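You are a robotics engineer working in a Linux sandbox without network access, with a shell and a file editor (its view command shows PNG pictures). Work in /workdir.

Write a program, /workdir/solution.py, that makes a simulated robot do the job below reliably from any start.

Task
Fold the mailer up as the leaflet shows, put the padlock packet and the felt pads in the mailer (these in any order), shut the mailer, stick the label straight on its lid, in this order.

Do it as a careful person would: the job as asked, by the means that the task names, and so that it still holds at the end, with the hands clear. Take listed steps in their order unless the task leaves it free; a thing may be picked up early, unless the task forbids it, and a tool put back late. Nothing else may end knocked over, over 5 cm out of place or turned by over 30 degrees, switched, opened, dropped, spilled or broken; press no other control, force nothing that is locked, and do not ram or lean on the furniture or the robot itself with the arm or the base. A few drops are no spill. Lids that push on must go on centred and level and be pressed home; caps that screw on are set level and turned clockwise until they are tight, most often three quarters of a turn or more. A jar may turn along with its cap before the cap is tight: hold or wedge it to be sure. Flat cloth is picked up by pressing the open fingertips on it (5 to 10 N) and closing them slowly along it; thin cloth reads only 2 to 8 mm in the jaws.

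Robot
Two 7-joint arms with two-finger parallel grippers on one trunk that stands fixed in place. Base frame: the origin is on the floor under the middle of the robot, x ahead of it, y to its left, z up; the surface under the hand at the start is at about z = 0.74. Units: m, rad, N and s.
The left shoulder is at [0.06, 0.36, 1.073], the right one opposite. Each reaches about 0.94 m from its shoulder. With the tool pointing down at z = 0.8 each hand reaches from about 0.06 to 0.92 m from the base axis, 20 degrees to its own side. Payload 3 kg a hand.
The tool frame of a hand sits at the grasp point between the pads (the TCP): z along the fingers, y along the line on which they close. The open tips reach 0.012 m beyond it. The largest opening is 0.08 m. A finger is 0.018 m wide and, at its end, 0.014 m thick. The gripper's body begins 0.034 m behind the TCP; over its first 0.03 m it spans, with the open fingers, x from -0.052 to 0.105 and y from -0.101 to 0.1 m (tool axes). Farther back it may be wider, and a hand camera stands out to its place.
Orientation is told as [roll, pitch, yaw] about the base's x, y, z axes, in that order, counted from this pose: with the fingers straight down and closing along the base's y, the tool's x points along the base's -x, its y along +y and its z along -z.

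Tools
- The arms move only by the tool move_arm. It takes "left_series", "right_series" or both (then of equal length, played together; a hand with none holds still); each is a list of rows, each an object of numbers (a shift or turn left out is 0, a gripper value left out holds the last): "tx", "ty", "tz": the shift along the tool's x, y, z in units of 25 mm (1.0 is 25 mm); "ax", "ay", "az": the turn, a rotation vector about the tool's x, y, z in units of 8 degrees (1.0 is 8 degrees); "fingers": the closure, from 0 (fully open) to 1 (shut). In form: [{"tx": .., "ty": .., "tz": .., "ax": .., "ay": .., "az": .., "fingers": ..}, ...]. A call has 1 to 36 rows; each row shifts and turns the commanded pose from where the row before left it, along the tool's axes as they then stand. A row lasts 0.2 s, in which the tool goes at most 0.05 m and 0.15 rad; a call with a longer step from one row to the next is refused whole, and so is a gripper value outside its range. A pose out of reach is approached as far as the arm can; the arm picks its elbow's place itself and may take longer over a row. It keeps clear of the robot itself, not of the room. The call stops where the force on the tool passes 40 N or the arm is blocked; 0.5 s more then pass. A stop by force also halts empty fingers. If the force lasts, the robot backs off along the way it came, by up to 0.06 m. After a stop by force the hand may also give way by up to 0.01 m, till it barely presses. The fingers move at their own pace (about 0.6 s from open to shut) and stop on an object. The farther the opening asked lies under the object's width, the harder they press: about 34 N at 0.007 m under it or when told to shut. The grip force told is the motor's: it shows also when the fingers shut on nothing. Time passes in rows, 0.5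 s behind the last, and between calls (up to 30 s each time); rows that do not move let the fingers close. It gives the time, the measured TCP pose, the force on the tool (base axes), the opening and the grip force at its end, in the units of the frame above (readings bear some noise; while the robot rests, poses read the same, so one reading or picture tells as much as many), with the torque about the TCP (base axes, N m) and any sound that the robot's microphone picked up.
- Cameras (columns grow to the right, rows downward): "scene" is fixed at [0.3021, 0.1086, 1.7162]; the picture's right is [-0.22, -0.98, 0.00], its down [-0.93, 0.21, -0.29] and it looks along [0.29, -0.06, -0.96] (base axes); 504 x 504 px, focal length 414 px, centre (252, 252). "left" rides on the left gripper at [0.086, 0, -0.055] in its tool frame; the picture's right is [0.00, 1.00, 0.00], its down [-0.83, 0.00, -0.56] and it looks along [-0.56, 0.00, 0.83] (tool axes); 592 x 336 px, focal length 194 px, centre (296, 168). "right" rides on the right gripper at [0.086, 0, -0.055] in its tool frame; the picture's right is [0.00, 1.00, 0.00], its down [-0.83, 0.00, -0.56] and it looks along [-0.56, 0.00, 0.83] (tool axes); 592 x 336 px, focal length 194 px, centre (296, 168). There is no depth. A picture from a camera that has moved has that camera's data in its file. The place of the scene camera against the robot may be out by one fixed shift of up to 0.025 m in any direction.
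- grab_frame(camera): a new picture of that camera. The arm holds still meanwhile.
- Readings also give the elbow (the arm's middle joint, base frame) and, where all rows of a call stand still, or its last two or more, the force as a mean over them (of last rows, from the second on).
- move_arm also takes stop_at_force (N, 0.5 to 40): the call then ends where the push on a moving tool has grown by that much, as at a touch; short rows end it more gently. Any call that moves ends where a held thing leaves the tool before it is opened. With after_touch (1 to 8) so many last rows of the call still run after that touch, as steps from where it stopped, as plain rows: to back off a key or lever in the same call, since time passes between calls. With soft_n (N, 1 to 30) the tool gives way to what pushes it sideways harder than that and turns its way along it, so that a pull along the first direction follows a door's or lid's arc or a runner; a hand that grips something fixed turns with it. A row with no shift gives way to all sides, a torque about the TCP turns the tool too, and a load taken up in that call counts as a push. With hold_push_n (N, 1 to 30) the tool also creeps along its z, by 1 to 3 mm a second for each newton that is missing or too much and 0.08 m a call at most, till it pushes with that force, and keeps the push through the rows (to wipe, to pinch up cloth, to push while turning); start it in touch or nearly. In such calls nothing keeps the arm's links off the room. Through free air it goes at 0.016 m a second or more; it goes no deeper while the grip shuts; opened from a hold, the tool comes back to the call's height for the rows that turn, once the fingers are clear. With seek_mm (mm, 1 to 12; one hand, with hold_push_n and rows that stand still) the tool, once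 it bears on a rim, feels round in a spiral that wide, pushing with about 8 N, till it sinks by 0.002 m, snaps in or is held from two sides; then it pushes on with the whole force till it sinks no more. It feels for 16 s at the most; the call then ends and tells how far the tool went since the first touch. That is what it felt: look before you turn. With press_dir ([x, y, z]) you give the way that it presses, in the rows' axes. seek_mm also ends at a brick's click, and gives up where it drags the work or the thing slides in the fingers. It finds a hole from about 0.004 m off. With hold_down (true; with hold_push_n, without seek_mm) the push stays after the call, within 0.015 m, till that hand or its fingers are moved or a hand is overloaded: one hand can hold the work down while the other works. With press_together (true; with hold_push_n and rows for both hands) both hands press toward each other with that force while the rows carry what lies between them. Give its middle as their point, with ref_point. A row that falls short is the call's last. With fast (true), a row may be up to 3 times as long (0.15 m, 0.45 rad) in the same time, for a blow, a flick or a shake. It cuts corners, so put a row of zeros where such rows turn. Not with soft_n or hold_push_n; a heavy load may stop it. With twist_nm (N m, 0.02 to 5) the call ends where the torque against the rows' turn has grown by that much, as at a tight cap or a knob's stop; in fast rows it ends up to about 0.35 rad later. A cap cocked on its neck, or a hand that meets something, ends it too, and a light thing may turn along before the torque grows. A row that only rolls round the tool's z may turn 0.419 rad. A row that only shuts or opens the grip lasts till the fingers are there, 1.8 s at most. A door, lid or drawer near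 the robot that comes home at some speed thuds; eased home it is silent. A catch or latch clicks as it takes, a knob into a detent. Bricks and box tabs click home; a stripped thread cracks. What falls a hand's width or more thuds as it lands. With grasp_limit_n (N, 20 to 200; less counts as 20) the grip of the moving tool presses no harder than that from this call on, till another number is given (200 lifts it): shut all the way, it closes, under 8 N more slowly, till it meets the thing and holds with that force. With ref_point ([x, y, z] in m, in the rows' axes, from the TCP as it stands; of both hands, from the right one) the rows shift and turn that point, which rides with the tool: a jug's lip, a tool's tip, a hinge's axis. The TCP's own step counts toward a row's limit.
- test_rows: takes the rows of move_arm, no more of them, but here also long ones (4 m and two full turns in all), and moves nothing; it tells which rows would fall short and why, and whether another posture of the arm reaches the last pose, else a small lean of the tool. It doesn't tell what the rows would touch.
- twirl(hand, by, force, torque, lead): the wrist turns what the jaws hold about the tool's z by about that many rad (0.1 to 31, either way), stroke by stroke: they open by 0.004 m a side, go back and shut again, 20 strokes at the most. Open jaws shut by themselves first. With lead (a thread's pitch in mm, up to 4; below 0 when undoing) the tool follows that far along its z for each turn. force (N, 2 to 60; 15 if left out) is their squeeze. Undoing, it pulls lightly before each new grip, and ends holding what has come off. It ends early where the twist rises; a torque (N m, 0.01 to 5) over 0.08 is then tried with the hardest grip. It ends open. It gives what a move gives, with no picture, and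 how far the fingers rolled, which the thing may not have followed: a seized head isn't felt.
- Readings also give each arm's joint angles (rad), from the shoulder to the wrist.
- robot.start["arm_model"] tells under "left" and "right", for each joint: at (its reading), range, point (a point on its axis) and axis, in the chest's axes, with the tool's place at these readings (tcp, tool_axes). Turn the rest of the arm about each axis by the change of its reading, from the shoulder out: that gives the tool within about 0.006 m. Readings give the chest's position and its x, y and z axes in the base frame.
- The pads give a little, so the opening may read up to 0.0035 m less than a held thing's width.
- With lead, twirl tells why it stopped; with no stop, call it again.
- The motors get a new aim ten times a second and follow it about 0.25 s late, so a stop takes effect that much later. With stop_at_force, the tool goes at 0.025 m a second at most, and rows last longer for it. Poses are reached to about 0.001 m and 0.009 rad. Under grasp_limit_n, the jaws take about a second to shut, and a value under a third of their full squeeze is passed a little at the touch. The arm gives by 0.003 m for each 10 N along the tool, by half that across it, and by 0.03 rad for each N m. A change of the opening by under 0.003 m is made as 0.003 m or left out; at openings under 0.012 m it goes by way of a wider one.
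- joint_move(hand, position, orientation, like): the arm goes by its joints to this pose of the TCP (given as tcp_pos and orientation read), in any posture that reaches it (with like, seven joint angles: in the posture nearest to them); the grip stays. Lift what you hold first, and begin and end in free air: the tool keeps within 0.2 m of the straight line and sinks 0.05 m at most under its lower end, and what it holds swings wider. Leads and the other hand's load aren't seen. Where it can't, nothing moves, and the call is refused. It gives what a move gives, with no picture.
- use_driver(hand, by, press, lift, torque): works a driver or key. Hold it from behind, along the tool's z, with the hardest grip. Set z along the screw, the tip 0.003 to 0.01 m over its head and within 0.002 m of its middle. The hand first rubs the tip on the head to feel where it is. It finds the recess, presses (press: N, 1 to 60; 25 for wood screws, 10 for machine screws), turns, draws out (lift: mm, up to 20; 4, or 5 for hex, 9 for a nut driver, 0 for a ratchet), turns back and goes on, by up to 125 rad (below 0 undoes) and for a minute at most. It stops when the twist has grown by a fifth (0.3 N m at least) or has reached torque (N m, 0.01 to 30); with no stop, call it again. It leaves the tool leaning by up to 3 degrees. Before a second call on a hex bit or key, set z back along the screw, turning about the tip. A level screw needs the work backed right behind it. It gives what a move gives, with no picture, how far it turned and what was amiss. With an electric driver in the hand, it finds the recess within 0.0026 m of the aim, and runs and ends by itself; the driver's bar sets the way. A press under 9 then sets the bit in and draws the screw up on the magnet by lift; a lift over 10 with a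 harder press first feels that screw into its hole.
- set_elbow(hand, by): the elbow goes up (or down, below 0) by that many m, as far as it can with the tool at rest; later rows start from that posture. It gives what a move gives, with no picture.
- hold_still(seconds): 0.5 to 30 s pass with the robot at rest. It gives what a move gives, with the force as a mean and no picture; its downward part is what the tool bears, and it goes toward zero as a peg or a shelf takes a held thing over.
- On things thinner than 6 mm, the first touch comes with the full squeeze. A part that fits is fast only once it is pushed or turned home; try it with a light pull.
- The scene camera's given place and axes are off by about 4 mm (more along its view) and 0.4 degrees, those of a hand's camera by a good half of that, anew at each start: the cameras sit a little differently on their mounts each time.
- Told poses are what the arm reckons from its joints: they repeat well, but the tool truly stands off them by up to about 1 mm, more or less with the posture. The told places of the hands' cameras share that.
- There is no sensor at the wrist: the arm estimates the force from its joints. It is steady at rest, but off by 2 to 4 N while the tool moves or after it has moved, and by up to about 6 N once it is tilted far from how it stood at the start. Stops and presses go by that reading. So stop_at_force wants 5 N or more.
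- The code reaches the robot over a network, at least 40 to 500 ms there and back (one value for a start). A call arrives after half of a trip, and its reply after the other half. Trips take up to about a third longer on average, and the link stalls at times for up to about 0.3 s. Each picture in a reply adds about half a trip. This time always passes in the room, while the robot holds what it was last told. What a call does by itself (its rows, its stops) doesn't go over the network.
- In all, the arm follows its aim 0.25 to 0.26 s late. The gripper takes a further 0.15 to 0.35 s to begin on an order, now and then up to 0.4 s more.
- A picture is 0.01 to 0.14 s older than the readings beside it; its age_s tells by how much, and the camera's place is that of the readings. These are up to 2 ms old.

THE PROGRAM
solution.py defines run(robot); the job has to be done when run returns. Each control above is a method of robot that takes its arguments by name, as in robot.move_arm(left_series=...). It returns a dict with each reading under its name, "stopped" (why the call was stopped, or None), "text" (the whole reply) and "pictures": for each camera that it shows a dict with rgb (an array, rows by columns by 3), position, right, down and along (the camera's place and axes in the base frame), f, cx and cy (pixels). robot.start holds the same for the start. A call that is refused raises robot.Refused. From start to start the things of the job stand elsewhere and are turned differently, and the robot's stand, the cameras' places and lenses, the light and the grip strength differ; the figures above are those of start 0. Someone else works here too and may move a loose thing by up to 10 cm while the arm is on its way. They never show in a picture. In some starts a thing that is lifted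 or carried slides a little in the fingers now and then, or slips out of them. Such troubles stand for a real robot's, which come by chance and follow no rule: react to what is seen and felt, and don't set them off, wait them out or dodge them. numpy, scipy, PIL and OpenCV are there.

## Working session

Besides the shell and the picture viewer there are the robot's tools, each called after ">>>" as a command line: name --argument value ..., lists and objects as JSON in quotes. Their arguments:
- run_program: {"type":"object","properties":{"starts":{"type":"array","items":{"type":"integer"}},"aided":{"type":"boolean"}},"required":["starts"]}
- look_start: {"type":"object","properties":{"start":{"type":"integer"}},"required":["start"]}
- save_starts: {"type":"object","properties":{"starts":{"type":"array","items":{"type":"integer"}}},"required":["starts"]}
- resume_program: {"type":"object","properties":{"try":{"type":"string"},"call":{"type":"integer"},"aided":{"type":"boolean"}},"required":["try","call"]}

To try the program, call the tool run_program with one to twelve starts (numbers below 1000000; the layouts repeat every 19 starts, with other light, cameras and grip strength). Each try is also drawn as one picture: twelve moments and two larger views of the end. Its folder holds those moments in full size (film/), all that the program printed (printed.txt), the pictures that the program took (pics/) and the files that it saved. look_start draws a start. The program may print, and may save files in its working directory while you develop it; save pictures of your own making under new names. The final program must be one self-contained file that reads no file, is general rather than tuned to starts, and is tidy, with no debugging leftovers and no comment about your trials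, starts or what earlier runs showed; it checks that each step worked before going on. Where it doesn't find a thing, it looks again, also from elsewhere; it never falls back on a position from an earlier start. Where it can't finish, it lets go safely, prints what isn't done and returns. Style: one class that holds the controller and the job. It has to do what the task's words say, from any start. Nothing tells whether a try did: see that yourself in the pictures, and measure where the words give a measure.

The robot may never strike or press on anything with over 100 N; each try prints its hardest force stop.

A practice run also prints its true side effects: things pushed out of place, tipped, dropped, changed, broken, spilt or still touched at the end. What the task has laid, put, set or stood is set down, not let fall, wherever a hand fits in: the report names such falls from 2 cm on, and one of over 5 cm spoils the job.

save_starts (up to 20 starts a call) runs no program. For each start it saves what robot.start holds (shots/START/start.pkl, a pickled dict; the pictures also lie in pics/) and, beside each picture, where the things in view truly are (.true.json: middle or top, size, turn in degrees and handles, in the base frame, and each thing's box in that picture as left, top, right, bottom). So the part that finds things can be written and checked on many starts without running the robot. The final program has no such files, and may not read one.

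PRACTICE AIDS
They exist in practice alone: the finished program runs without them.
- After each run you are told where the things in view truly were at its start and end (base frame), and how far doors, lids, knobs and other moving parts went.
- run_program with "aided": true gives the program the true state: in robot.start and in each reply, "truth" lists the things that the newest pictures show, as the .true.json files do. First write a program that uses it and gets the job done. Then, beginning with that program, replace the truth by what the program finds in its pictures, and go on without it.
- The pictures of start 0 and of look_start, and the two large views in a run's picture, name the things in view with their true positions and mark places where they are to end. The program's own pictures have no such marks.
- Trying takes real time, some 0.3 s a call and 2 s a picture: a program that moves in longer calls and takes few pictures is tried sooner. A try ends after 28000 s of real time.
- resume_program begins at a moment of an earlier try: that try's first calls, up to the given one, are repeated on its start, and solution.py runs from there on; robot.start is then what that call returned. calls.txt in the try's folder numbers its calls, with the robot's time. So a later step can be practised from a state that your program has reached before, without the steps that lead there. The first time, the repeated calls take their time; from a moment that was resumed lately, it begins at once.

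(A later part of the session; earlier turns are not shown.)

>>> run_program --starts '[304,305,306,307,308,310,312,313,316,319]'

```text
start 304: the program ran to its end; ended at 739 s after 333 calls; force stops 1, the hardest at 40 N; side effects: none; picture: runs/064_start304/film.png
truly, at the start (base frame, m): mailer middle [0.5, 0.056, 0.741], turned -118.0 degrees; padlock packet middle [0.691, 0.295, 0.765], turned -19.0 degrees; mailer inside top [0.503, 0.054, 0.743], turned -118.0 degrees; felt pads middle [0.729, 0.387, 0.763], turned -28.0 degrees; address label middle [0.631, -0.258, 0.815], turned -68.0 degrees; mailer right outer wall middle [0.439, -0.059, 0.741], turned to -0.0 degrees (shut 90.0, open 0.0); mailer right back ear middle [0.522, -0.093, 0.741], turned to 0.0 degrees (shut 90.0, open 0.0); mailer right wall top middle [0.422, -0.09, 0.741], turned to 0.0 degrees (shut 90.0, open 0.0); mailer right inner wall middle [0.406, -0.12, 0.741], turned to 0.0 degrees (shut 90.0, open 0.0); mailer left front ear middle [0.477, 0.205, 0.741], turned to -0.0 degrees (shut 90.0, open 0.0); mailer back wall middle [0.58, 0.013, 0.741], turned to -0.0 degrees (shut 90.0, open 0.0); mailer right front ear middle [0.364, -0.01, 0.741], turned to -0.0 degrees (shut 90.0, open 0.0); mailer right lid wing middle [0.607, -0.126, 0.741], turned to 0.0 degrees (shut 90.0, open 0.0); mailer left outer wall middle [0.56, 0.171, 0.741], turned to -0.0 degrees (shut 90.0, open 0.0); mailer left wall top middle [0.577, 0.202, 0.741], turned to 0.0 degrees (shut 90.0, open 0.0); mailer left inner wall middle [0.593, 0.232, 0.741], turned to 0.0 degrees (shut 90.0, open 0.0)
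truly, at the end (base frame, m): address label middle [0.457, -0.039, 0.804], turned -90.0 degrees; mailer lid middle [0.456, -0.015, 0.802], turned to 91.5 degrees (shut 90.0, open 0.0); mailer right wall top middle [0.457, -0.11, 0.804], turned to 92.8 degrees (shut 90.0, open 0.0); mailer back wall middle [0.514, -0.014, 0.773], turned to 90.8 degrees (shut 90.0, open 0.0); mailer right lid wing middle [0.458, -0.102, 0.779], turned to 89.3 degrees (shut 90.0, open 0.0); mailer right inner wall middle [0.457, -0.106, 0.773], turned to 86.5 degrees (shut 90.0, open 0.0); mailer left wall top middle [0.454, 0.08, 0.804], turned to 91.8 degrees (shut 90.0, open 0.0); mailer tuck flap middle [0.399, -0.015, 0.772], turned to 88.1 degrees (shut 90.0, open 0.0); mailer right outer wall middle [0.457, -0.113, 0.773], turned to 89.6 degrees (shut 90.0, open 0.0); mailer front wall middle [0.396, -0.015, 0.773], turned to 89.4 degrees (shut 90.0, open 0.0); mailer right front ear middle [0.424, -0.11, 0.772], turned to 89.5 degrees (shut 90.0, open 0.0); mailer left lid wing middle [0.456, 0.072, 0.779], turned to 90.9 degrees (shut 90.0, open 0.0); mailer left inner wall middle [0.455, 0.077, 0.773], turned to 87.6 degrees (shut 90.0, open 0.0); mailer left outer wall middle [0.454, 0.084, 0.773], turned to 89.6 degrees (shut 90.0, open 0.0); mailer left front ear middle [0.421, 0.08, 0.772], turned to 89.5 degrees (shut 90.0, open 0.0); label feeder middle [0.668, -0.243, 0.777], turned -68.0 degrees
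truly, parts that move: mailer right outer wall turns from 90 (shut) to 0 (open) degrees: -0 at the start, -0 to 90.4 on the way, 89.6 at the end; mailer right back ear turns from 90 (shut) to 0 (open) degrees: 0 at the start, -6 to 155.9 on the way, 89.5 at the end; mailer right wall top turns from 90 (shut) to 0 (open) degrees: 0 at the start, 0 to 99.5 on the way, 92.8 at the end; mailer right inner wall turns from 90 (shut) to 0 (open) degrees: 0 at the start, 0 to 110.2 on the way, 86.5 at the end; mailer left front ear turns from 90 (shut) to 0 (open) degrees: -0 at the start, -57 to 148.4 on the way, 89.5 at the end; mailer back wall turns from 90 (shut) to 0 (open) degrees: -0 at the start, -0 to 137.7 on the way, 90.8 at the end; mailer right front ear turns from 90 (shut) to 0 (open) degrees: -0 at the start, -57 to 153.4 on the way, 89.5 at the end; mailer right lid wing turns from 90 (shut) to 0 (open) degrees: 0 at the start, 0 to 158.2 on the way, 89.3 at the end
The mailer is folded, packed, shut and labelled.

start 305: the program ran to its end; ended at 774 s after 316 calls; force stops 0; side effects: none; picture: runs/064_start305/film.png
truly, at the start (base frame, m): mailer middle [0.359, 0.06, 0.741], turned -77.0 degrees; padlock packet middle [0.517, 0.408, 0.765], turned 124.0 degrees; mailer inside top [0.363, 0.061, 0.743], turned -77.0 degrees; felt pads middle [0.43, 0.358, 0.763], turned 115.0 degrees; address label middle [0.551, -0.35, 0.815], turned -70.0 degrees; mailer leaflet middle [0.837, -0.023, 0.873], turned -88.0 degrees; order board middle [0.473, 0.383, 0.747], turned 120.0 degrees; mailer right lid wing middle [0.56, -0.005, 0.741], turned to 0.0 degrees (shut 90.0, open 0.0); mailer left inner wall middle [0.313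, 0.254, 0.741], turned to 0.0 degrees (shut 90.0, open 0.0); mailer left back ear middle [0.418, 0.199, 0.741], turned to 0.0 degrees (shut 90.0, open 0.0); mailer left wall top middle [0.321, 0.221, 0.741], turned to 0.0 degrees (shut 90.0, open 0.0); label feeder middle [0.589, -0.336, 0.777], turned -70.0 degrees; mailer right back ear middle [0.474, -0.037, 0.741], turned to 0.0 degrees (shut 90.0, open 0.0); mailer left lid wing middle [0.509, 0.21, 0.741], turned to 0.0 degrees (shut 90.0, open 0.0); mailer left outer wall middle [0.329, 0.187, 0.741], turned to -0.0 degrees (shut 90.0, open 0.0); mailer tuck flap middle [0.617, 0.122, 0.741], turned to -0.0 degrees (shut 90.0, open 0.0)
truly, at the end (base frame, m): address label middle [0.448, -0.023, 0.804], turned -90.0 degrees; mailer lid middle [0.448, -0.001, 0.802], turned to 91.5 degrees (shut 90.0, open 0.0); mailer right wall top middle [0.447, -0.096, 0.804], turned to 92.8 degrees (shut 90.0, open 0.0); mailer back wall middle [0.506, -0.001, 0.773], turned to 90.8 degrees (shut 90.0, open 0.0); mailer right lid wing middle [0.448, -0.088, 0.779], turned to 89.8 degrees (shut 90.0, open 0.0); mailer right inner wall middle [0.447, -0.092, 0.773], turned to 86.5 degrees (shut 90.0, open 0.0); mailer left wall top middle [0.447, 0.094, 0.804], turned to 91.9 degrees (shut 90.0, open 0.0); mailer tuck flap middle [0.391, -0.001, 0.772], turned to 88.1 degrees (shut 90.0, open 0.0); mailer right outer wall middle [0.447, -0.099, 0.773], turned to 89.6 degrees (shut 90.0, open 0.0); mailer front wall middle [0.388, -0.001, 0.773], turned to 89.5 degrees (shut 90.0, open 0.0); mailer right front ear middle [0.414, -0.096, 0.772], turned to 89.5 degrees (shut 90.0, open 0.0); mailer left lid wing middle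 [0.448, 0.086, 0.779], turned to 90.9 degrees (shut 90.0, open 0.0); mailer left inner wall middle [0.447, 0.091, 0.773], turned to 87.5 degrees (shut 90.0, open 0.0); mailer left outer wall middle [0.447, 0.098, 0.773], turned to 89.6 degrees (shut 90.0, open 0.0); mailer left front ear middle [0.414, 0.094, 0.772], turned to 89.5 degrees (shut 90.0, open 0.0); order board middle [0.473, 0.383, 0.747], turned 120.0 degrees
truly, parts that move: mailer right lid wing turns from 90 (shut) to 0 (open) degrees: 0 at the start, 0 to 158.7 on the way, 89.8 at the end; mailer left inner wall turns from 90 (shut) to 0 (open) degrees: 0 at the start, 0 to 109.9 on the way, 87.5 at the end; mailer left back ear turns from 90 (shut) to 0 (open) degrees: 0 at the start, -7.6 to 146 on the way, 89.5 at the end; mailer left wall top turns from 90 (shut) to 0 (open) degrees: 0 at the start, 0 to 99.3 on the way, 91.9 at the end; mailer right back ear turns from 90 (shut) to 0 (open) degrees: 0 at the start, -7.6 to 160 on the way, 89.5 at the end; mailer left lid wing turns from 90 (shut) to 0 (open) degrees: 0 at the start, 0 to 160.1 on the way, 90.9 at the end; mailer left outer wall turns from 90 (shut) to 0 (open) degrees: -0 at the start, -0 to 90.4 on the way, 89.6 at the end; mailer tuck flap turns from 90 (shut) to 0 (open) degrees: -0 at the start, -1.3 to 113.2 on the way, 88.1 at the end
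The mailer is folded, packed, shut and labelled.

start 306: the program ran to its end; ended at 767 s after 318 calls; force stops 0; side effects: none; picture: runs/064_start306/film.png
truly, at the start (base frame, m): mailer middle [0.518, 0.058, 0.741], turned -80.0 degrees; padlock packet middle [0.634, 0.304, 0.765], turned 51.0 degrees; mailer inside top [0.522, 0.059, 0.743], turned -80.0 degrees; felt pads middle [0.56, 0.372, 0.763], turned 42.0 degrees; address label middle [0.606, -0.323, 0.815], turned -101.0 degrees; order board middle [0.597, 0.338, 0.747], turned 47.0 degrees; mailer left inner wall middle [0.483, 0.254, 0.741], turned to 0.0 degrees (shut 90.0, open 0.0); mailer left wall top middle [0.489, 0.221, 0.741], turned to 0.0 degrees (shut 90.0, open 0.0); mailer left back ear middle [0.585, 0.193, 0.741], turned to 0.0 degrees (shut 90.0, open 0.0); mailer left outer wall middle [0.495, 0.186, 0.741], turned to -0.0 degrees (shut 90.0, open 0.0); mailer left lid wing middle [0.676, 0.198, 0.741], turned to 0.0 degrees (shut 90.0, open 0.0); mailer right back ear middle [0.627, -0.046, 0.741], turned to 0.0 degrees (shut 90.0, open 0.0); mailer right lid wing middle [0.714, -0.019, 0.741], turned to 0.0 degrees (shut 90.0, open 0.0); mailer left front ear middle [0.409, 0.162, 0.741], turned to -0.0 degrees (shut 90.0, open 0.0); mailer right inner wall middle [0.552, -0.138, 0.741], turned to 0.0 degrees (shut 90.0, open 0.0); mailer right wall top middle [0.546, -0.104, 0.741], turned to 0.0 degrees (shut 90.0, open 0.0)
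truly, at the end (base frame, m): address label middle [0.454, -0.043, 0.804], turned -90.0 degrees; mailer lid middle [0.455, -0.024, 0.802], turned to 91.5 degrees (shut 90.0, open 0.0); mailer right wall top middle [0.456, -0.119, 0.804], turned to 92.8 degrees (shut 90.0, open 0.0); mailer back wall middle [0.513, -0.023, 0.773], turned to 90.8 degrees (shut 90.0, open 0.0); mailer right lid wing middle [0.457, -0.111, 0.779], turned to 90.6 degrees (shut 90.0, open 0.0); mailer right inner wall middle [0.456, -0.115, 0.773], turned to 86.6 degrees (shut 90.0, open 0.0); mailer left wall top middle [0.454, 0.071, 0.804], turned to 91.4 degrees (shut 90.0, open 0.0); mailer right outer wall middle [0.456, -0.122, 0.773], turned to 89.6 degrees (shut 90.0, open 0.0); mailer tuck flap middle [0.399, -0.025, 0.772], turned to 88.1 degrees (shut 90.0, open 0.0); mailer front wall middle [0.395, -0.025, 0.773], turned to 89.4 degrees (shut 90.0, open 0.0); mailer right front ear middle [0.423, -0.119, 0.772], turned to 89.5 degrees (shut 90.0, open 0.0); mailer left lid wing middle [0.455, 0.063, 0.779], turned to 90.3 degrees (shut 90.0, open 0.0); mailer left inner wall middle [0.454, 0.067, 0.773], turned to 87.9 degrees (shut 90.0, open 0.0); mailer left outer wall middle [0.454, 0.075, 0.773], turned to 89.6 degrees (shut 90.0, open 0.0); mailer left front ear middle [0.421, 0.071, 0.772], turned to 89.5 degrees (shut 90.0, open 0.0); order board middle [0.597, 0.338, 0.747], turned 47.0 degrees
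truly, parts that move: mailer left inner wall turns from 90 (shut) to 0 (open) degrees: 0 at the start, 0 to 110.5 on the way, 87.9 at the end; mailer left wall top turns from 90 (shut) to 0 (open) degrees: 0 at the start, 0 to 99 on the way, 91.4 at the end; mailer left back ear turns from 90 (shut) to 0 (open) degrees: 0 at the start, -7.7 to 147.6 on the way, 89.5 at the end; mailer left outer wall turns from 90 (shut) to 0 (open) degrees: -0 at the start, -0 to 90.4 on the way, 89.6 at the end; mailer left lid wing turns from 90 (shut) to 0 (open) degrees: 0 at the start, 0 to 159.1 on the way, 90.3 at the end; mailer right back ear turns from 90 (shut) to 0 (open) degrees: 0 at the start, -7.7 to 161.4 on the way, 89.5 at the end; mailer right lid wing turns from 90 (shut) to 0 (open) degrees: 0 at the start, 0 to 159.8 on the way, 90.6 at the end; mailer left front ear turns from 90 (shut) to 0 (open) degrees: -0 at the start, -57 to 151.5 on the way, 89.5 at the end
The mailer is folded, packed, shut and labelled.

start 307: the program ran to its end; ended at 686 s after 332 calls; force stops 0; side effects: none; picture: runs/064_start307/film.png
truly, at the start (base frame, m): mailer middle [0.45, -0.019, 0.741], turned -93.0 degrees; padlock packet middle [0.698, 0.247, 0.765], turned 97.0 degrees; mailer inside top [0.454, -0.02, 0.743], turned -93.0 degrees; felt pads middle [0.598, 0.241, 0.763], turned 88.0 degrees; address label middle [0.527, -0.362, 0.815], turned -75.0 degrees; mailer left inner wall middle [0.461, 0.179, 0.741], turned to 0.0 degrees (shut 90.0, open 0.0); mailer left wall top middle [0.459, 0.145, 0.741], turned to 0.0 degrees (shut 90.0, open 0.0); mailer left outer wall middle [0.457, 0.11, 0.741], turned to -0.0 degrees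 (shut 90.0, open 0.0); mailer left back ear middle [0.546, 0.097, 0.741], turned to 0.0 degrees (shut 90.0, open 0.0); order board middle [0.648, 0.244, 0.747], turned 93.0 degrees; label feeder middle [0.566, -0.352, 0.777], turned -75.0 degrees; mailer left lid wing middle [0.636, 0.081, 0.741], turned to 0.0 degrees (shut 90.0, open 0.0); mailer left front ear middle [0.368, 0.106, 0.741], turned to -0.0 degrees (shut 90.0, open 0.0); mailer right inner wall middle [0.44, -0.218, 0.741], turned to 0.0 degrees (shut 90.0, open 0.0); mailer right back ear middle [0.533, -0.145, 0.741], turned to 0.0 degrees (shut 90.0, open 0.0); mailer right wall top middle [0.442, -0.184, 0.741], turned to 0.0 degrees (shut 90.0, open 0.0)
truly, at the end (base frame, m): address label middle [0.447, -0.088, 0.804], turned -89.0 degrees; mailer lid middle [0.448, -0.07, 0.802], turned to 91.4 degrees (shut 90.0, open 0.0); mailer right wall top middle [0.45, -0.165, 0.804], turned to 92.7 degrees (shut 90.0, open 0.0); mailer back wall middle [0.506, -0.069, 0.773], turned to 90.9 degrees (shut 90.0, open 0.0); mailer right lid wing middle [0.45, -0.157, 0.779], turned to 90.6 degrees (shut 90.0, open 0.0); mailer right inner wall middle [0.45, -0.161, 0.773], turned to 86.6 degrees (shut 90.0, open 0.0); mailer left wall top middle [0.446, 0.025, 0.804], turned to 92.5 degrees (shut 90.0, open 0.0); mailer right outer wall middle [0.45, -0.168, 0.773], turned to 89.6 degrees (shut 90.0, open 0.0); mailer tuck flap middle [0.392, -0.071, 0.772], turned to 88.2 degrees (shut 90.0, open 0.0); mailer front wall middle [0.389, -0.071, 0.773], turned to 89.3 degrees (shut 90.0, open 0.0); mailer right front ear middle [0.417, -0.166, 0.772], turned to 89.5 degrees (shut 90.0, open 0.0);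 mailer left lid wing middle [0.447, 0.017, 0.779], turned to 90.7 degrees (shut 90.0, open 0.0); mailer left inner wall middle [0.446, 0.021, 0.773], turned to 86.9 degrees (shut 90.0, open 0.0); mailer left outer wall middle [0.446, 0.029, 0.773], turned to 89.6 degrees (shut 90.0, open 0.0); mailer left front ear middle [0.413, 0.025, 0.772], turned to 89.5 degrees (shut 90.0, open 0.0); order board middle [0.648, 0.244, 0.747], turned 93.0 degrees
truly, parts that move: mailer left inner wall turns from 90 (shut) to 0 (open) degrees: 0 at the start, 0 to 102.1 on the way, 86.9 at the end; mailer left wall top turns from 90 (shut) to 0 (open) degrees: 0 at the start, 0 to 99.1 on the way, 92.5 at the end; mailer left outer wall turns from 90 (shut) to 0 (open) degrees: -0 at the start, -0 to 90.4 on the way, 89.6 at the end; mailer left back ear turns from 90 (shut) to 0 (open) degrees: 0 at the start, -6 to 146.1 on the way, 89.5 at the end; mailer left lid wing turns from 90 (shut) to 0 (open) degrees: 0 at the start, 0 to 160.8 on the way, 90.7 at the end; mailer left front ear turns from 90 (shut) to 0 (open) degrees: -0 at the start, -59.8 to 150.7 on the way, 89.5 at the end; mailer right inner wall turns from 90 (shut) to 0 (open) degrees: 0 at the start, 0 to 110 on the way, 86.6 at the end; mailer right back ear turns from 90 (shut) to 0 (open) degrees: 0 at the start, -6 to 159.8 on the way, 89.5 at the end
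The mailer is folded, packed, shut and labelled.

start 308: the program ran to its end; ended at 919 s after 361 calls; force stops 3, the hardest at 40 N; side effects: felt pads was let fall 2 cm into its place; picture: runs/064_start308/film.png
truly, at the start (base frame, m): mailer middle [0.469, 0.097, 0.741], turned -98.0 degrees; padlock packet middle [0.657, 0.463, 0.765], turned -155.0 degrees; mailer inside top [0.473, 0.097, 0.743], turned -98.0 degrees; felt pads middle [0.693, 0.37, 0.763], turned -164.0 degrees; address label middle [0.597, -0.253, 0.815], turned -109.0 degrees; mailer right wall top middle [0.445, -0.066, 0.741], turned to 0.0 degrees (shut 90.0, open 0.0); mailer right inner wall middle [0.44, -0.1, 0.741], turned to 0.0 degrees (shut 90.0, open 0.0); mailer right outer wall middle [0.45, -0.031, 0.741], turned to -0.0 degrees (shut 90.0, open 0.0); mailer right back ear middle [0.539, -0.036, 0.741], turned to 0.0 degrees (shut 90.0, open 0.0); mailer right front ear middle [0.363, -0.01, 0.741], turned to -0.0 degrees (shut 90.0, open 0.0); mailer right lid wing middle [0.631, -0.038, 0.741], turned to 0.0 degrees (shut 90.0, open 0.0); mailer back wall middle [0.558, 0.084, 0.741], turned to -0.0 degrees (shut 90.0, open 0.0); mailer left front ear middle [0.398, 0.23, 0.741], turned to -0.0 degrees (shut 90.0, open 0.0); mailer left inner wall middle [0.498, 0.294, 0.741], turned to 0.0 degrees (shut 90.0, open 0.0); mailer left wall top middle [0.493, 0.26, 0.741], turned to 0.0 degrees (shut 90.0, open 0.0); label feeder middle [0.635, -0.266, 0.777], turned -109.0 degrees
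truly, at the end (base frame, m): address label middle [0.446, -0.028, 0.804], turned -89.0 degrees; mailer lid middle [0.448, -0.004, 0.802], turned to 91.5 degrees (shut 90.0, open 0.0); mailer right wall top middle [0.448, -0.099, 0.804], turned to 93.0 degrees (shut 90.0, open 0.0); mailer back wall middle [0.506, -0.003, 0.773], turned to 90.8 degrees (shut 90.0, open 0.0); mailer right lid wing middle [0.449, -0.091, 0.779], turned to 90.2 degrees (shut 90.0, open 0.0); mailer right inner wall middle [0.448, -0.095, 0.773], turned to 86.4 degrees (shut 90.0, open 0.0); mailer left wall top middle [0.447, 0.091, 0.804], turned to 91.5 degrees (shut 90.0, open 0.0); mailer right outer wall middle [0.448, -0.103, 0.773], turned to 89.6 degrees (shut 90.0, open 0.0); mailer tuck flap middle [0.391, -0.005, 0.772], turned to 88.1 degrees (shut 90.0, open 0.0); mailer front wall middle [0.388, -0.005, 0.773], turned to 89.5 degrees (shut 90.0, open 0.0); mailer right front ear middle [0.415, -0.099, 0.772], turned to 89.5 degrees (shut 90.0, open 0.0); mailer left lid wing middle [0.448, 0.082, 0.779], turned to 91.7 degrees (shut 90.0, open 0.0); mailer left inner wall middle [0.447, 0.087, 0.773], turned to 87.8 degrees (shut 90.0, open 0.0); mailer left outer wall middle [0.447, 0.095, 0.773], turned to 89.6 degrees (shut 90.0, open 0.0); mailer left front ear middle [0.414, 0.091, 0.772], turned to 89.5 degrees (shut 90.0, open 0.0); label feeder middle [0.635, -0.265, 0.777], turned -109.0 degrees
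truly, parts that move: mailer right wall top turns from 90 (shut) to 0 (open) degrees: 0 at the start, 0 to 99.3 on the way, 93 at the end; mailer right inner wall turns from 90 (shut) to 0 (open) degrees: 0 at the start, 0 to 111.1 on the way, 86.4 at the end; mailer right outer wall turns from 90 (shut) to 0 (open) degrees: -0 at the start, -0 to 90.4 on the way, 89.6 at the end; mailer right back ear turns from 90 (shut) to 0 (open) degrees: 0 at the start, -4.7 to 160 on the way, 89.5 at the end; mailer right front ear turns from 90 (shut) to 0 (open) degrees: -0 at the start, -60.1 to 154.6 on the way, 89.5 at the end; mailer right lid wing turns from 90 (shut) to 0 (open) degrees: 0 at the start, 0 to 158.9 on the way, 90.2 at the end; mailer back wall turns from 90 (shut) to 0 (open) degrees: -0 at the start, -0 to 137 on the way, 90.8 at the end; mailer left front ear turns from 90 (shut) to 0 (open) degrees: -0 at the start, -59.8 to 149.8 on the way, 89.5 at the end
The mailer is folded, packed, shut and labelled.

start 310: the program ran to its end; ended at 762 s after 318 calls; force stops 1, the hardest at 40 N; side effects: none; picture: runs/064_start310/film.png
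truly, at the start (base frame, m): mailer middle [0.384, 0.053, 0.741], turned -71.0 degrees; padlock packet middle [0.574, 0.46, 0.765], turned -167.0 degrees; mailer inside top [0.388, 0.054, 0.743], turned -71.0 degrees; felt pads middle [0.589, 0.361, 0.763], turned -176.0 degrees; address label middle [0.557, -0.242, 0.815], turned -77.0 degrees; order board middle [0.581, 0.41, 0.747], turned -171.0 degrees; mailer leaflet middle [0.834, 0.011, 0.873], turned -88.0 degrees; mailer right lid wing middle [0.59, 0.006, 0.741], turned to 0.0 degrees (shut 90.0, open 0.0); mailer right back ear middle [0.507, -0.033, 0.741], turned to 0.0 degrees (shut 90.0, open 0.0); label feeder middle [0.597, -0.232, 0.777], turned -77.0 degrees; mailer left lid wing middle [0.519, 0.215, 0.741], turned to 0.0 degrees (shut 90.0, open 0.0); mailer lid middle [0.554, 0.111, 0.741], turned to -0.0 degrees (shut 90.0, open 0.0); mailer left back ear middle [0.43, 0.197, 0.741], turned to 0.0 degrees (shut 90.0, open 0.0); mailer tuck flap middle [0.635, 0.138, 0.741], turned to -0.0 degrees (shut 90.0, open 0.0); mailer right wall top middle [0.437, -0.103, 0.741], turned to 0.0 degrees (shut 90.0, open 0.0); mailer back wall middle [0.47, 0.082, 0.741], turned to -0.0 degrees (shut 90.0, open 0.0)
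truly, at the end (base frame, m): address label middle [0.445, -0.022, 0.804], turned -90.0 degrees; mailer lid middle [0.445, -0.002, 0.802], turned to 91.5 degrees (shut 90.0, open 0.0); mailer right wall top middle [0.445, -0.097, 0.804], turned to 92.7 degrees (shut 90.0, open 0.0); mailer back wall middle [0.503, -0.001, 0.773], turned to 90.8 degrees (shut 90.0, open 0.0); mailer right lid wing middle [0.446, -0.089, 0.779], turned to 89.5 degrees (shut 90.0, open 0.0); mailer right inner wall middle [0.445, -0.093, 0.773], turned to 86.7 degrees (shut 90.0, open 0.0); mailer left wall top middle [0.443, 0.093, 0.804], turned to 91.3 degrees (shut 90.0, open 0.0); mailer tuck flap middle [0.388, -0.003, 0.772], turned to 88.1 degrees (shut 90.0, open 0.0); mailer right outer wall middle [0.445, -0.1, 0.773], turned to 89.6 degrees (shut 90.0, open 0.0); mailer front wall middle [0.385, -0.003, 0.773], turned to 89.5 degrees (shut 90.0, open 0.0); mailer right front ear middle [0.412, -0.097, 0.772], turned to 89.5 degrees (shut 90.0, open 0.0); mailer left lid wing middle [0.444, 0.085, 0.779], turned to 90.4 degrees (shut 90.0, open 0.0); mailer left inner wall middle [0.443, 0.089, 0.773], turned to 88.1 degrees (shut 90.0, open 0.0); mailer left outer wall middle [0.443, 0.097, 0.773], turned to 89.6 degrees (shut 90.0, open 0.0); mailer left front ear middle [0.41, 0.093, 0.772], turned to 89.5 degrees (shut 90.0, open 0.0); label feeder middle [0.596, -0.232, 0.777], turned -77.0 degrees
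truly, parts that move: mailer right lid wing turns from 90 (shut) to 0 (open) degrees: 0 at the start, 0 to 158.4 on the way, 89.5 at the end; mailer right back ear turns from 90 (shut) to 0 (open) degrees: 0 at the start, -7.7 to 158 on the way, 89.5 at the end; mailer left lid wing turns from 90 (shut) to 0 (open) degrees: 0 at the start, 0 to 159.6 on the way, 90.4 at the end; mailer lid turns from 90 (shut) to 0 (open) degrees: -0 at the start, -88.5 to 91.5 on the way, 91.5 at the end; mailer left back ear turns from 90 (shut) to 0 (open) degrees: 0 at the start, -7.7 to 148.3 on the way, 89.5 at the end; mailer tuck flap turns from 90 (shut) to 0 (open) degrees: -0 at the start, -1.3 to 113.6 on the way, 88.1 at the end; mailer right wall top turns from 90 (shut) to 0 (open) degrees: 0 at the start, -0.1 to 99.2 on the way, 92.7 at the end; mailer back wall turns from 90 (shut) to 0 (open) degrees: -0 at the start, -0 to 138.6 on the way, 90.8 at the end
The mailer is folded, packed, shut and labelled.

start 312: the program ran to its end; ended at 793 s after 318 calls; force stops 1, the hardest at 40 N; side effects: none; picture: runs/064_start312/film.png
truly, at the start (base frame, m): mailer middle [0.366, -0.046, 0.741], turned -103.0 degrees; padlock packet middle [0.405, 0.326, 0.765], turned -123.0 degrees; mailer inside top [0.37, -0.047, 0.743], turned -103.0 degrees; felt pads middle [0.485, 0.266, 0.763], turned -132.0 degrees; address label middle [0.494, -0.343, 0.815], turned -94.0 degrees; mailer right lid wing middle [0.516, -0.195, 0.741], turned to 0.0 degrees (shut 90.0, open 0.0); mailer right back ear middle [0.425, -0.185, 0.741], turned to 0.0 degrees (shut 90.0, open 0.0); mailer lid middle [0.541, -0.088, 0.741], turned to -0.0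 degrees (shut 90.0, open 0.0); label feeder middle [0.534, -0.346, 0.777], turned -94.0 degrees; mailer back wall middle [0.454, -0.067, 0.741], turned to -0.0 degrees (shut 90.0, open 0.0); mailer tuck flap middle [0.624, -0.107, 0.741], turned to -0.0 degrees (shut 90.0, open 0.0); mailer right outer wall middle [0.336, -0.173, 0.741], turned to -0.0 degrees (shut 90.0, open 0.0); order board middle [0.445, 0.296, 0.747], turned -127.0 degrees; mailer right wall top middle [0.328, -0.206, 0.741], turned to 0.0 degrees (shut 90.0, open 0.0); mailer right inner wall middle [0.32, -0.24, 0.741], turned to 0.0 degrees (shut 90.0, open 0.0); mailer left lid wing middle [0.567, 0.02, 0.741], turned to 0.0 degrees (shut 90.0, open 0.0)
truly, at the end (base frame, m): address label middle [0.407, -0.091, 0.804], turned -90.0 degrees; mailer lid middle [0.407, -0.07, 0.802], turned to 91.4 degrees (shut 90.0, open 0.0); mailer right wall top middle [0.407, -0.165, 0.804], turned to 92.7 degrees (shut 90.0, open 0.0); mailer back wall middle [0.465, -0.07, 0.773], turned to 90.9 degrees (shut 90.0, open 0.0); mailer right lid wing middle [0.408, -0.157, 0.779], turned to 90.1 degrees (shut 90.0, open 0.0); mailer right inner wall middle [0.407, -0.161, 0.773], turned to 86.6 degrees (shut 90.0, open 0.0); mailer left wall top middle [0.407, 0.026, 0.804], turned to 91.6 degrees (shut 90.0, open 0.0); mailer right outer wall middle [0.407, -0.168, 0.773], turned to 89.6 degrees (shut 90.0, open 0.0); mailer tuck flap middle [0.351, -0.07, 0.772], turned to 88.2 degrees (shut 90.0, open 0.0); mailer front wall middle [0.348, -0.07, 0.773], turned to 89.3 degrees (shut 90.0, open 0.0); mailer right front ear middle [0.374, -0.165, 0.772], turned to 89.5 degrees (shut 90.0, open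 0.0); mailer left lid wing middle [0.408, 0.017, 0.779], turned to 90.4 degrees (shut 90.0, open 0.0); mailer left inner wall middle [0.407, 0.022, 0.773], turned to 87.8 degrees (shut 90.0, open 0.0); mailer left outer wall middle [0.407, 0.029, 0.773], turned to 89.6 degrees (shut 90.0, open 0.0); mailer left front ear middle [0.374, 0.026, 0.772], turned to 89.5 degrees (shut 90.0, open 0.0); order board middle [0.445, 0.296, 0.747], turned -127.0 degrees
truly, parts that move: mailer right lid wing turns from 90 (shut) to 0 (open) degrees: 0 at the start, -1 to 159.3 on the way, 90.1 at the end; mailer right back ear turns from 90 (shut) to 0 (open) degrees: 0 at the start, -6.2 to 162.4 on the way, 89.5 at the end; mailer lid turns from 90 (shut) to 0 (open) degrees: -0 at the start, -89.4 to 91.4 on the way, 91.4 at the end; mailer back wall turns from 90 (shut) to 0 (open) degrees: -0 at the start, -0 to 137.9 on the way, 90.9 at the end; mailer tuck flap turns from 90 (shut) to 0 (open) degrees: -0 at the start, -1.3 to 116.2 on the way, 88.2 at the end; mailer right outer wall turns from 90 (shut) to 0 (open) degrees: -0 at the start, -0 to 90.4 on the way, 89.6 at the end; mailer right wall top turns from 90 (shut) to 0 (open) degrees: 0 at the start, 0 to 99.2 on the way, 92.7 at the end; mailer right inner wall turns from 90 (shut) to 0 (open) degrees: 0 at the start, 0 to 111 on the way, 86.6 at the end
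The mailer is folded, packed, shut and labelled.

start 313: the program ran to its end; ended at 766 s after 313 calls; force stops 0; side effects: none; picture: runs/064_start313/film.png
truly, at the start (base frame, m): mailer middle [0.476, -0.07, 0.741], turned -58.0 degrees; padlock packet middle [0.472, 0.295, 0.765], turned -158.0 degrees; mailer inside top [0.479, -0.068, 0.743], turned -58.0 degrees; felt pads middle [0.502, 0.2, 0.763], turned -167.0 degrees; address label middle [0.54, -0.449, 0.815], turned -75.0 degrees; mailer right front ear middle [0.465, -0.22, 0.741], turned to -0.0 degrees (shut 90.0, open 0.0); mailer right outer wall middle [0.545, -0.18, 0.741], turned to -0.0 degrees (shut 90.0, open 0.0); mailer right wall top middle [0.564, -0.21, 0.741], turned to 0.0 degrees (shut 90.0, open 0.0); mailer right inner wall middle [0.582, -0.239, 0.741], turned to 0.0 degrees (shut 90.0, open 0.0); mailer front wall middle [0.4, -0.119, 0.741], turned to 0.0 degrees (shut 90.0, open 0.0); mailer left lid wing middle [0.569, 0.119, 0.741], turned to 0.0 degrees (shut 90.0, open 0.0); mailer right back ear middle [0.616, -0.125, 0.741], turned to 0.0 degrees (shut 90.0, open 0.0); label feeder middle [0.579, -0.438, 0.777], turned -75.0 degrees; mailer tuck flap middle [0.7, 0.071, 0.741], turned to -0.0 degrees (shut 90.0, open 0.0); order board middle [0.487, 0.247, 0.747], turned -162.0 degrees; mailer lid middle [0.628, 0.026, 0.741], turned to -0.0 degrees (shut 90.0, open 0.0)
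truly, at the end (base frame, m): address label middle [0.442, -0.14, 0.804], turned -90.0 degrees; mailer lid middle [0.446, -0.119, 0.802], turned to 91.5 degrees (shut 90.0, open 0.0); mailer right wall top middle [0.444, -0.214, 0.804], turned to 92.6 degrees (shut 90.0, open 0.0); mailer back wall middle [0.503, -0.119, 0.773], turned to 90.8 degrees (shut 90.0, open 0.0); mailer right lid wing middle [0.445, -0.206, 0.779], turned to 90.3 degrees (shut 90.0, open 0.0); mailer right inner wall middle [0.444, -0.21, 0.773], turned to 86.7 degrees (shut 90.0, open 0.0); mailer left wall top middle [0.445, -0.024, 0.804], turned to 91.6 degrees (shut 90.0, open 0.0); mailer tuck flap middle [0.389, -0.118, 0.772], turned to 88.1 degrees (shut 90.0, open 0.0); mailer right outer wall middle [0.444, -0.217, 0.773], turned to 89.6 degrees (shut 90.0, open 0.0); mailer front wall middle [0.385, -0.118, 0.773], turned to 89.4 degrees (shut 90.0, open 0.0); mailer right front ear middle [0.411, -0.214, 0.772], turned to 89.5 degrees (shut 90.0, open 0.0); mailer left lid wing middle [0.446, -0.032, 0.779], turned to 90.1 degrees (shut 90.0, open 0.0); mailer left inner wall middle [0.445, -0.027, 0.773], turned to 87.7 degrees (shut 90.0, open 0.0); mailer left outer wall middle [0.445, -0.02, 0.773], turned to 89.6 degrees (shut 90.0, open 0.0); mailer left front ear middle [0.412, -0.023, 0.772], turned to 89.5 degrees (shut 90.0, open 0.0); order board middle [0.487, 0.247, 0.747], turned -162.0 degrees
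truly, parts that move: mailer right front ear turns from 90 (shut) to 0 (open) degrees: -0 at the start, -57.4 to 150 on the way, 89.5 at the end; mailer right outer wall turns from 90 (shut) to 0 (open) degrees: -0 at the start, -0 to 90.4 on the way, 89.6 at the end; mailer right wall top turns from 90 (shut) to 0 (open) degrees: 0 at the start, -0.1 to 99.3 on the way, 92.6 at the end; mailer right inner wall turns from 90 (shut) to 0 (open) degrees: 0 at the start, 0 to 110.2 on the way, 86.7 at the end; mailer front wall turns from 90 (shut) to 0 (open) degrees: 0 at the start, 0 to 156.6 on the way, 89.4 at the end; mailer left lid wing turns from 90 (shut) to 0 (open) degrees: 0 at the start, 0 to 158.8 on the way, 90.1 at the end; mailer right back ear turns from 90 (shut) to 0 (open) degrees: 0 at the start, -8.2 to 160.9 on the way, 89.5 at the end; mailer tuck flap turns from 90 (shut) to 0 (open) degrees: -0 at the start, -1.3 to 113 on the way, 88.1 at the end
The mailer is folded, packed, shut and labelled.

start 316: the program ran to its end; ended at 668 s after 314 calls; force stops 0; side effects: none; picture: runs/064_start316/film.png
truly, at the start (base frame, m): mailer middle [0.459, -0.032, 0.741], turned -75.0 degrees; padlock packet middle [0.526, 0.414, 0.765], turned -158.0 degrees; mailer inside top [0.463, -0.031, 0.743], turned -75.0 degrees; felt pads middle [0.557, 0.319, 0.763], turned -167.0 degrees; address label middle [0.538, -0.323, 0.815], turned -119.0 degrees; mailer right wall top middle [0.502, -0.191, 0.741], turned to 0.0 degrees (shut 90.0, open 0.0); mailer right inner wall middle [0.512, -0.224, 0.741], turned to 0.0 degrees (shut 90.0, open 0.0); order board middle [0.542, 0.366, 0.747], turned -162.0 degrees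; mailer right outer wall middle [0.493, -0.158, 0.741], turned to -0.0 degrees (shut 90.0, open 0.0); label feeder middle [0.573, -0.342, 0.777], turned -119.0 degrees; mailer right back ear middle [0.577, -0.125, 0.741], turned to 0.0 degrees (shut 90.0, open 0.0); mailer right front ear middle [0.405, -0.173, 0.741], turned to -0.0 degrees (shut 90.0, open 0.0); mailer right lid wing middle [0.662, -0.091, 0.741], turned to 0.0 degrees (shut 90.0, open 0.0); mailer back wall middle [0.546, -0.008, 0.741], turned to -0.0 degrees (shut 90.0, open 0.0); mailer front wall middle [0.372, -0.056, 0.741], turned to 0.0 degrees (shut 90.0, open 0.0); mailer left lid wing middle [0.603, 0.122, 0.741], turned to 0.0 degrees (shut 90.0, open 0.0)
truly, at the end (base frame, m): address label middle [0.45, -0.022, 0.804], turned -90.0 degrees; mailer lid middle [0.448, 0.0, 0.802], turned to 91.4 degrees (shut 90.0, open 0.0); mailer right wall top middle [0.449, -0.096, 0.804], turned to 92.7 degrees (shut 90.0, open 0.0); mailer back wall middle [0.506, 0.0, 0.773], turned to 90.9 degrees (shut 90.0, open 0.0); mailer right lid wing middle [0.449, -0.088, 0.779], turned to 89.8 degrees (shut 90.0, open 0.0); mailer right inner wall middle [0.449, -0.092, 0.773], turned to 86.6 degrees (shut 90.0, open 0.0); mailer left wall top middle [0.446, 0.095, 0.804], turned to 92.1 degrees (shut 90.0, open 0.0); mailer right outer wall middle [0.449, -0.099, 0.773], turned to 89.6 degrees (shut 90.0, open 0.0); mailer tuck flap middle [0.391, -0.001, 0.772], turned to 88.2 degrees (shut 90.0, open 0.0); mailer front wall middle [0.388, -0.001, 0.773], turned to 89.3 degrees (shut 90.0, open 0.0); mailer right front ear middle [0.416, -0.096, 0.772], turned to 89.5 degrees (shut 90.0,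 open 0.0); mailer left lid wing middle [0.447, 0.087, 0.779], turned to 90.0 degrees (shut 90.0, open 0.0); mailer left inner wall middle [0.446, 0.091, 0.773], turned to 87.2 degrees (shut 90.0, open 0.0); mailer left outer wall middle [0.446, 0.098, 0.773], turned to 89.6 degrees (shut 90.0, open 0.0); mailer left front ear middle [0.413, 0.094, 0.772], turned to 89.5 degrees (shut 90.0, open 0.0); order board middle [0.542, 0.366, 0.747], turned -162.0 degrees
truly, parts that move: mailer right wall top turns from 90 (shut) to 0 (open) degrees: 0 at the start, 0 to 99.3 on the way, 92.7 at the end; mailer right inner wall turns from 90 (shut) to 0 (open) degrees: 0 at the start, 0 to 110.7 on the way, 86.6 at the end; mailer right outer wall turns from 90 (shut) to 0 (open) degrees: -0 at the start, -0 to 90.4 on the way, 89.6 at the end; mailer right back ear turns from 90 (shut) to 0 (open) degrees: 0 at the start, -4.5 to 158.9 on the way, 89.5 at the end; mailer right front ear turns from 90 (shut) to 0 (open) degrees: -0 at the start, -59.5 to 153.3 on the way, 89.5 at the end; mailer right lid wing turns from 90 (shut) to 0 (open) degrees: 0 at the start, 0 to 159.3 on the way, 89.8 at the end; mailer back wall turns from 90 (shut) to 0 (open) degrees: -0 at the start, -0 to 136.9 on the way, 90.9 at the end; mailer front wall turns from 90 (shut) to 0 (open) degrees: 0 at the start, 0 to 156.9 on the way, 89.3 at the end
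The mailer is folded, packed, shut and labelled.

start 319: the program ran to its end; ended at 722 s after 323 calls; force stops 2, the hardest at 40 N; side effects: none; picture: runs/064_start319/film.png
truly, at the start (base frame, m): mailer middle [0.388, 0.029, 0.741], turned -112.0 degrees; padlock packet middle [0.45, 0.408, 0.765], turned -25.0 degrees; mailer inside top [0.392, 0.027, 0.743], turned -112.0 degrees; felt pads middle [0.498, 0.495, 0.763], turned -34.0 degrees; address label middle [0.539, -0.245, 0.815], turned -68.0 degrees; label feeder middle [0.577, -0.229, 0.777], turned -68.0 degrees; mailer leaflet middle [0.816, -0.029, 0.873], turned -92.0 degrees; mailer tuck flap middle [0.633, -0.07, 0.741], turned to -0.0 degrees (shut 90.0, open 0.0); mailer right lid wing middle [0.514, -0.141, 0.741], turned to 0.0 degrees (shut 90.0, open 0.0); mailer lid middle [0.554, -0.038, 0.741], turned to -0.0 degrees (shut 90.0, open 0.0); order board middle [0.474, 0.452, 0.747], turned -29.0 degrees; mailer left inner wall middle [0.462, 0.214, 0.741], turned to 0.0 degrees (shut 90.0, open 0.0); mailer left wall top middle [0.449, 0.182, 0.741], turned to 0.0 degrees (shut 90.0, open 0.0); mailer left lid wing middle [0.596, 0.064, 0.741], turned to 0.0 degrees (shut 90.0, open 0.0); mailer left front ear middle [0.35, 0.175, 0.741], turned to -0.0 degrees (shut 90.0, open 0.0); mailer back wall middle [0.472, -0.005, 0.741], turned to -0.0 degrees (shut 90.0, open 0.0)
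truly, at the end (base frame, m): address label middle [0.437, 0.009, 0.804], turned -79.0 degrees; mailer lid middle [0.432, 0.03, 0.802], turned to 91.5 degrees (shut 90.0, open 0.0); mailer right wall top middle [0.449, -0.063, 0.804], turned to 92.7 degrees (shut 90.0, open 0.0); mailer back wall middle [0.488, 0.041, 0.773], turned to 90.8 degrees (shut 90.0, open 0.0); mailer right lid wing middle [0.449, -0.055, 0.779], turned to 89.7 degrees (shut 90.0, open 0.0); mailer right inner wall middle [0.448, -0.059, 0.773], turned to 86.6 degrees (shut 90.0, open 0.0); mailer left wall top middle [0.413, 0.124, 0.804], turned to 91.8 degrees (shut 90.0, open 0.0); mailer right outer wall middle [0.45, -0.066, 0.773], turned to 89.6 degrees (shut 90.0, open 0.0); mailer tuck flap middle [0.376, 0.019, 0.772], turned to 88.1 degrees (shut 90.0, open 0.0); mailer front wall middle [0.373, 0.019, 0.773], turned to 89.4 degrees (shut 90.0, open 0.0); mailer right front ear middle [0.417, -0.069, 0.772], turned to 89.5 degrees (shut 90.0, open 0.0); mailer left lid wing middle [0.415, 0.116, 0.779], turned to 89.1 degrees (shut 90.0, open 0.0); mailer left inner wall middle [0.413, 0.12, 0.773], turned to 87.6 degrees (shut 90.0, open 0.0); mailer left outer wall middle [0.412, 0.127, 0.773], turned to 89.6 degrees (shut 90.0, open 0.0); mailer left front ear middle [0.38, 0.117, 0.772], turned to 89.5 degrees (shut 90.0, open 0.0); label feeder middle [0.577, -0.229, 0.777], turned -68.0 degrees
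truly, parts that move: mailer tuck flap turns from 90 (shut) to 0 (open) degrees: -0 at the start, -1.3 to 116.5 on the way, 88.1 at the end; mailer right lid wing turns from 90 (shut) to 0 (open) degrees: 0 at the start, 0 to 158.8 on the way, 89.7 at the end; mailer lid turns from 90 (shut) to 0 (open) degrees: -0 at the start, -88.5 to 91.5 on the way, 91.5 at the end; mailer left inner wall turns from 90 (shut) to 0 (open) degrees: 0 at the start, 0 to 110.7 on the way, 87.6 at the end; mailer left wall top turns from 90 (shut) to 0 (open) degrees: 0 at the start, 0 to 99.3 on the way, 91.8 at the end; mailer left lid wing turns from 90 (shut) to 0 (open) degrees: 0 at the start, 0 to 157.9 on the way, 89.1 at the end; mailer left front ear turns from 90 (shut) to 0 (open) degrees: -0 at the start, -59.6 to 151.1 on the way, 89.5 at the end; mailer back wall turns from 90 (shut) to 0 (open) degrees: -0 at the start, -0 to 138.6 on the way, 90.8 at the end
The mailer is folded, packed, shut and labelled.
```

View /workdir/runs/064_start308/film.png

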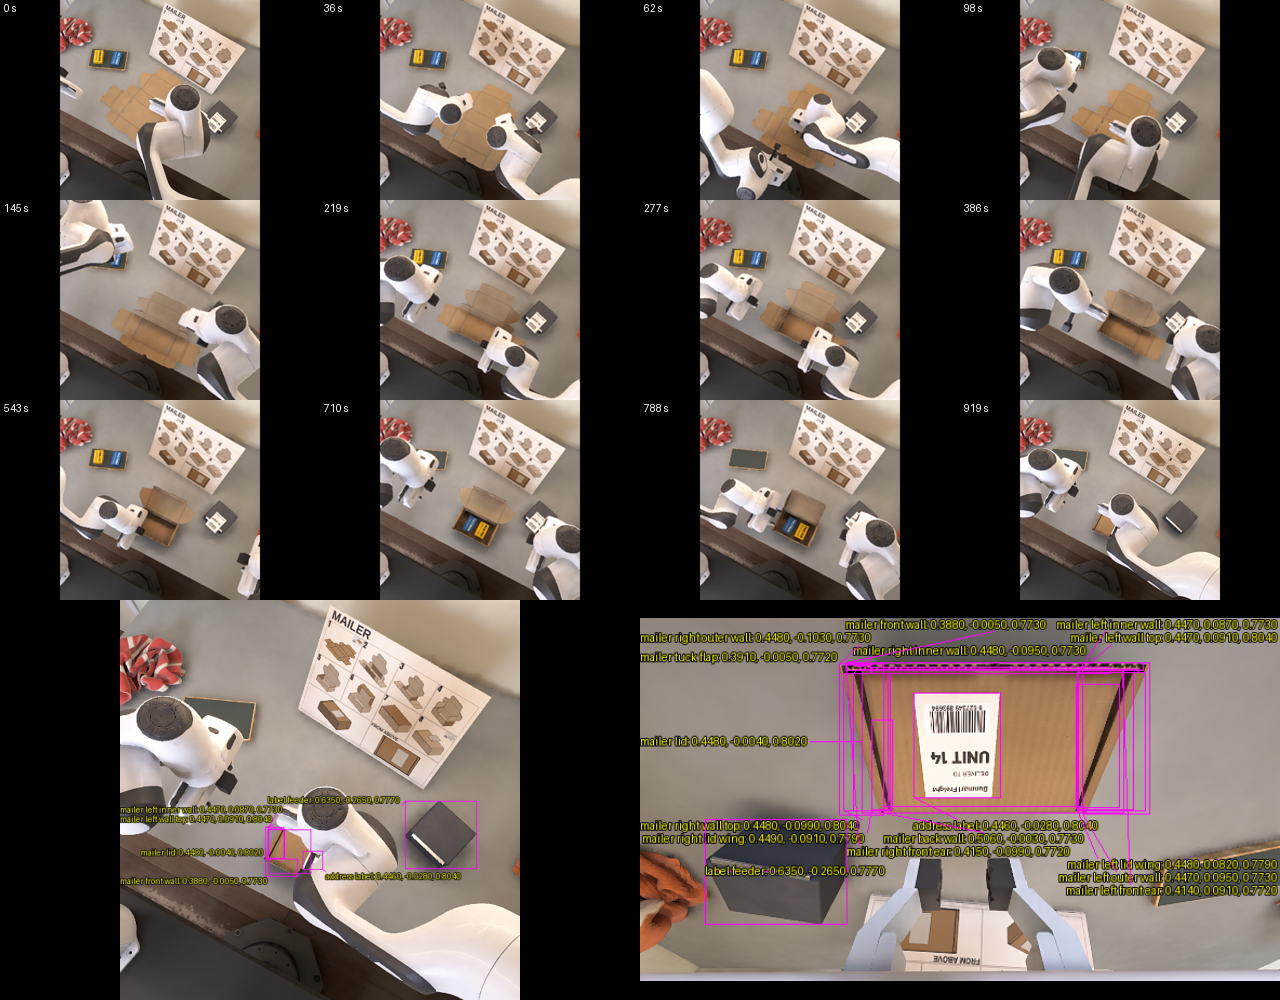

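```bash
cd /workdir && ls runs/064_start308 runs/064_start308/pics | head -120 | tr '\n' ' '; echo; head -5 runs/064_start308/calls.txt | cut -c1-300; grep -n -i -E "stop|limit" runs/064_*/calls.txt | cut -c1-250 | head -30; cat replay.py
```

```text
runs/064_start308: calls.txt film film.png pics printed.txt solution.py  runs/064_start308/pics: 000_left.json 000_left.png 000_right.json 000_right.png 000_scene.json 000_scene.png 003_left.json 003_left.png 004_right.json 004_right.png 012_left.json 012_left.png 013_right.json 013_right.png 016_left.json 016_left.png 017_right.json 017_right.png 025_left.json 025_left.png 026_right.json 026_right.png 031_left.json 031_left.png 051_left.json 051_left.png 052_right.json 052_right.png 066_left.json 066_left.png 082_left.json 082_left.png 083_right.json 083_right.png 097_left.json 097_left.png 098_right.json 098_right.png 114_left.json 114_left.png 128_left.json 128_left.png 136_left.json 136_left.png 141_left.json 141_left.png 142_right.json 142_right.png 178_left.json 178_left.png 179_right.json 179_right.png 188_right.json 188_right.png 200_right.json 200_right.png 208_right.json 208_right.png 237_left.json 237_left.png 239_left.json 239_left.png 244_left.json 244_left.png 245_right.json 245_right.png 251_left.json 251_left.png 252_right.json 252_right.png 255_left.json 255_left.png 257_left.json 257_left.png 263_left.json 263_left.png 264_right.json 264_right.png 270_left.json 270_left.png 271_right.json 271_right.png 274_left.json 274_left.png 276_left.json 276_left.png 279_left.json 279_left.png 284_left.json 284_left.png 285_right.json 285_right.png 290_left.json 290_left.png 291_right.json 291_right.png 294_left.json 294_left.png 296_left.json 296_left.png 302_left.json 302_left.png 303_right.json 303_right.png 309_left.json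 309_left.png 310_right.json 310_right.png 316_left.json 316_left.png 317_right.json 
1 2.2 s joint_move
2 4.4 s joint_move
3 4.9 s grab_frame
4 5.7 s grab_frame
5 11.6 s joint_move
"""replay the pictures of an unaided run through the program: python3 replay.py RUN"""
import sys,glob,json,numpy as np,cv2,importlib.util
from PIL import Image
import job
from job import *
run='runs/'+sys.argv[1]
files=[f for f in sorted(glob.glob(run+'/pics/*.png')) if not f.split('/')[-1].startswith('000')]
def load(f):
    j=json.load(open(f[:-4]+'.json')); return {**{k:(np.array(v) if isinstance(v,list) else v) for k,v in j.items()},'rgb':np.array(Image.open(f).convert('RGB'))}
class R:
    class Refused(Exception): pass
    start={h+k:v for h in HAND.values() for k,v in (('_orientation',np.zeros(3)),('_tcp_pos',np.array([.5,0,1.05])))}
    def grab_frame(s,camera):
        if not files: raise SystemExit
        s.last=files.pop(0); assert camera in s.last,(camera,s.last); return {'pictures':{camera:load(s.last)}}
    def joint_move(s,**k): return s.start
class P(Packer):
    def play(s,goals,step,options):
        for g in goals:
            for h,(p,o) in g.items():
                s.told[h]=p
                if o is not None: s.op[h]=o
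        s.clicked=True
        return len(goals)
    op={LEFT:80,RIGHT:80}
    def holds_card(s,side): return s.op[side]==0 and not (FAIL and sys._getframe(1).f_code.co_name==FAIL)
    def gap(s,side): return s.op[side] if sys._getframe(1).f_code.co_name=='picture' else 46. if s.folds.get('right lid wing') is None else 0
    def measured(s,side): return s.aim[side]
    def bear(s,*a): return True
    def feel(s,side,depth,step=2): s.move({side:[shifted(s.aim[side],w=((80 if BLOCK and BLOCK.pop(0)=='1' else 39) if depth==66 else 26)-s.aim[side][2])]})
    def look(s,*a,**k):
        m=super().look(*a,**k); n=s.robot.last.split('/')[-1][:3]
        print(n,sys._getframe(1).f_code.co_name,sys._getframe(2).f_code.co_name,s.box.round(1),' '.join('%s:%.0f'%(k,s.folds[k]) for k in sorted(s.loose) if 'ear' not in k),flush=True)
        ims=[]
        for p in s.views:
            im=p['rgb'].copy()
            for name,(Rm,t) in panel_frames(s.box,s.folds).items():
                cv2.polylines(im,[np.int32(project(p,SLABS[name][::2]@Rm.T+t)*16)],True,(0,255,255),1,cv2.LINE_AA,4)
            ims.append(im)
        Image.fromarray(np.hstack(ims)).save('v/r%s.png'%n)
        import pickle; pickle.dump({k:v for k,v in s.__dict__.items() if k not in ('robot',)},open('v/r%s.pkl'%n,'wb'))
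        return m
import os; BLOCK=list(os.environ.get('BLOCK',''))
np.set_printoptions(suppress=True)
FAIL=sys.argv[2] if len(sys.argv)>2 else None
p=P(R()); p.fold_mailer(); p.pack(); p.close_mailer(); p.stick_label()
```

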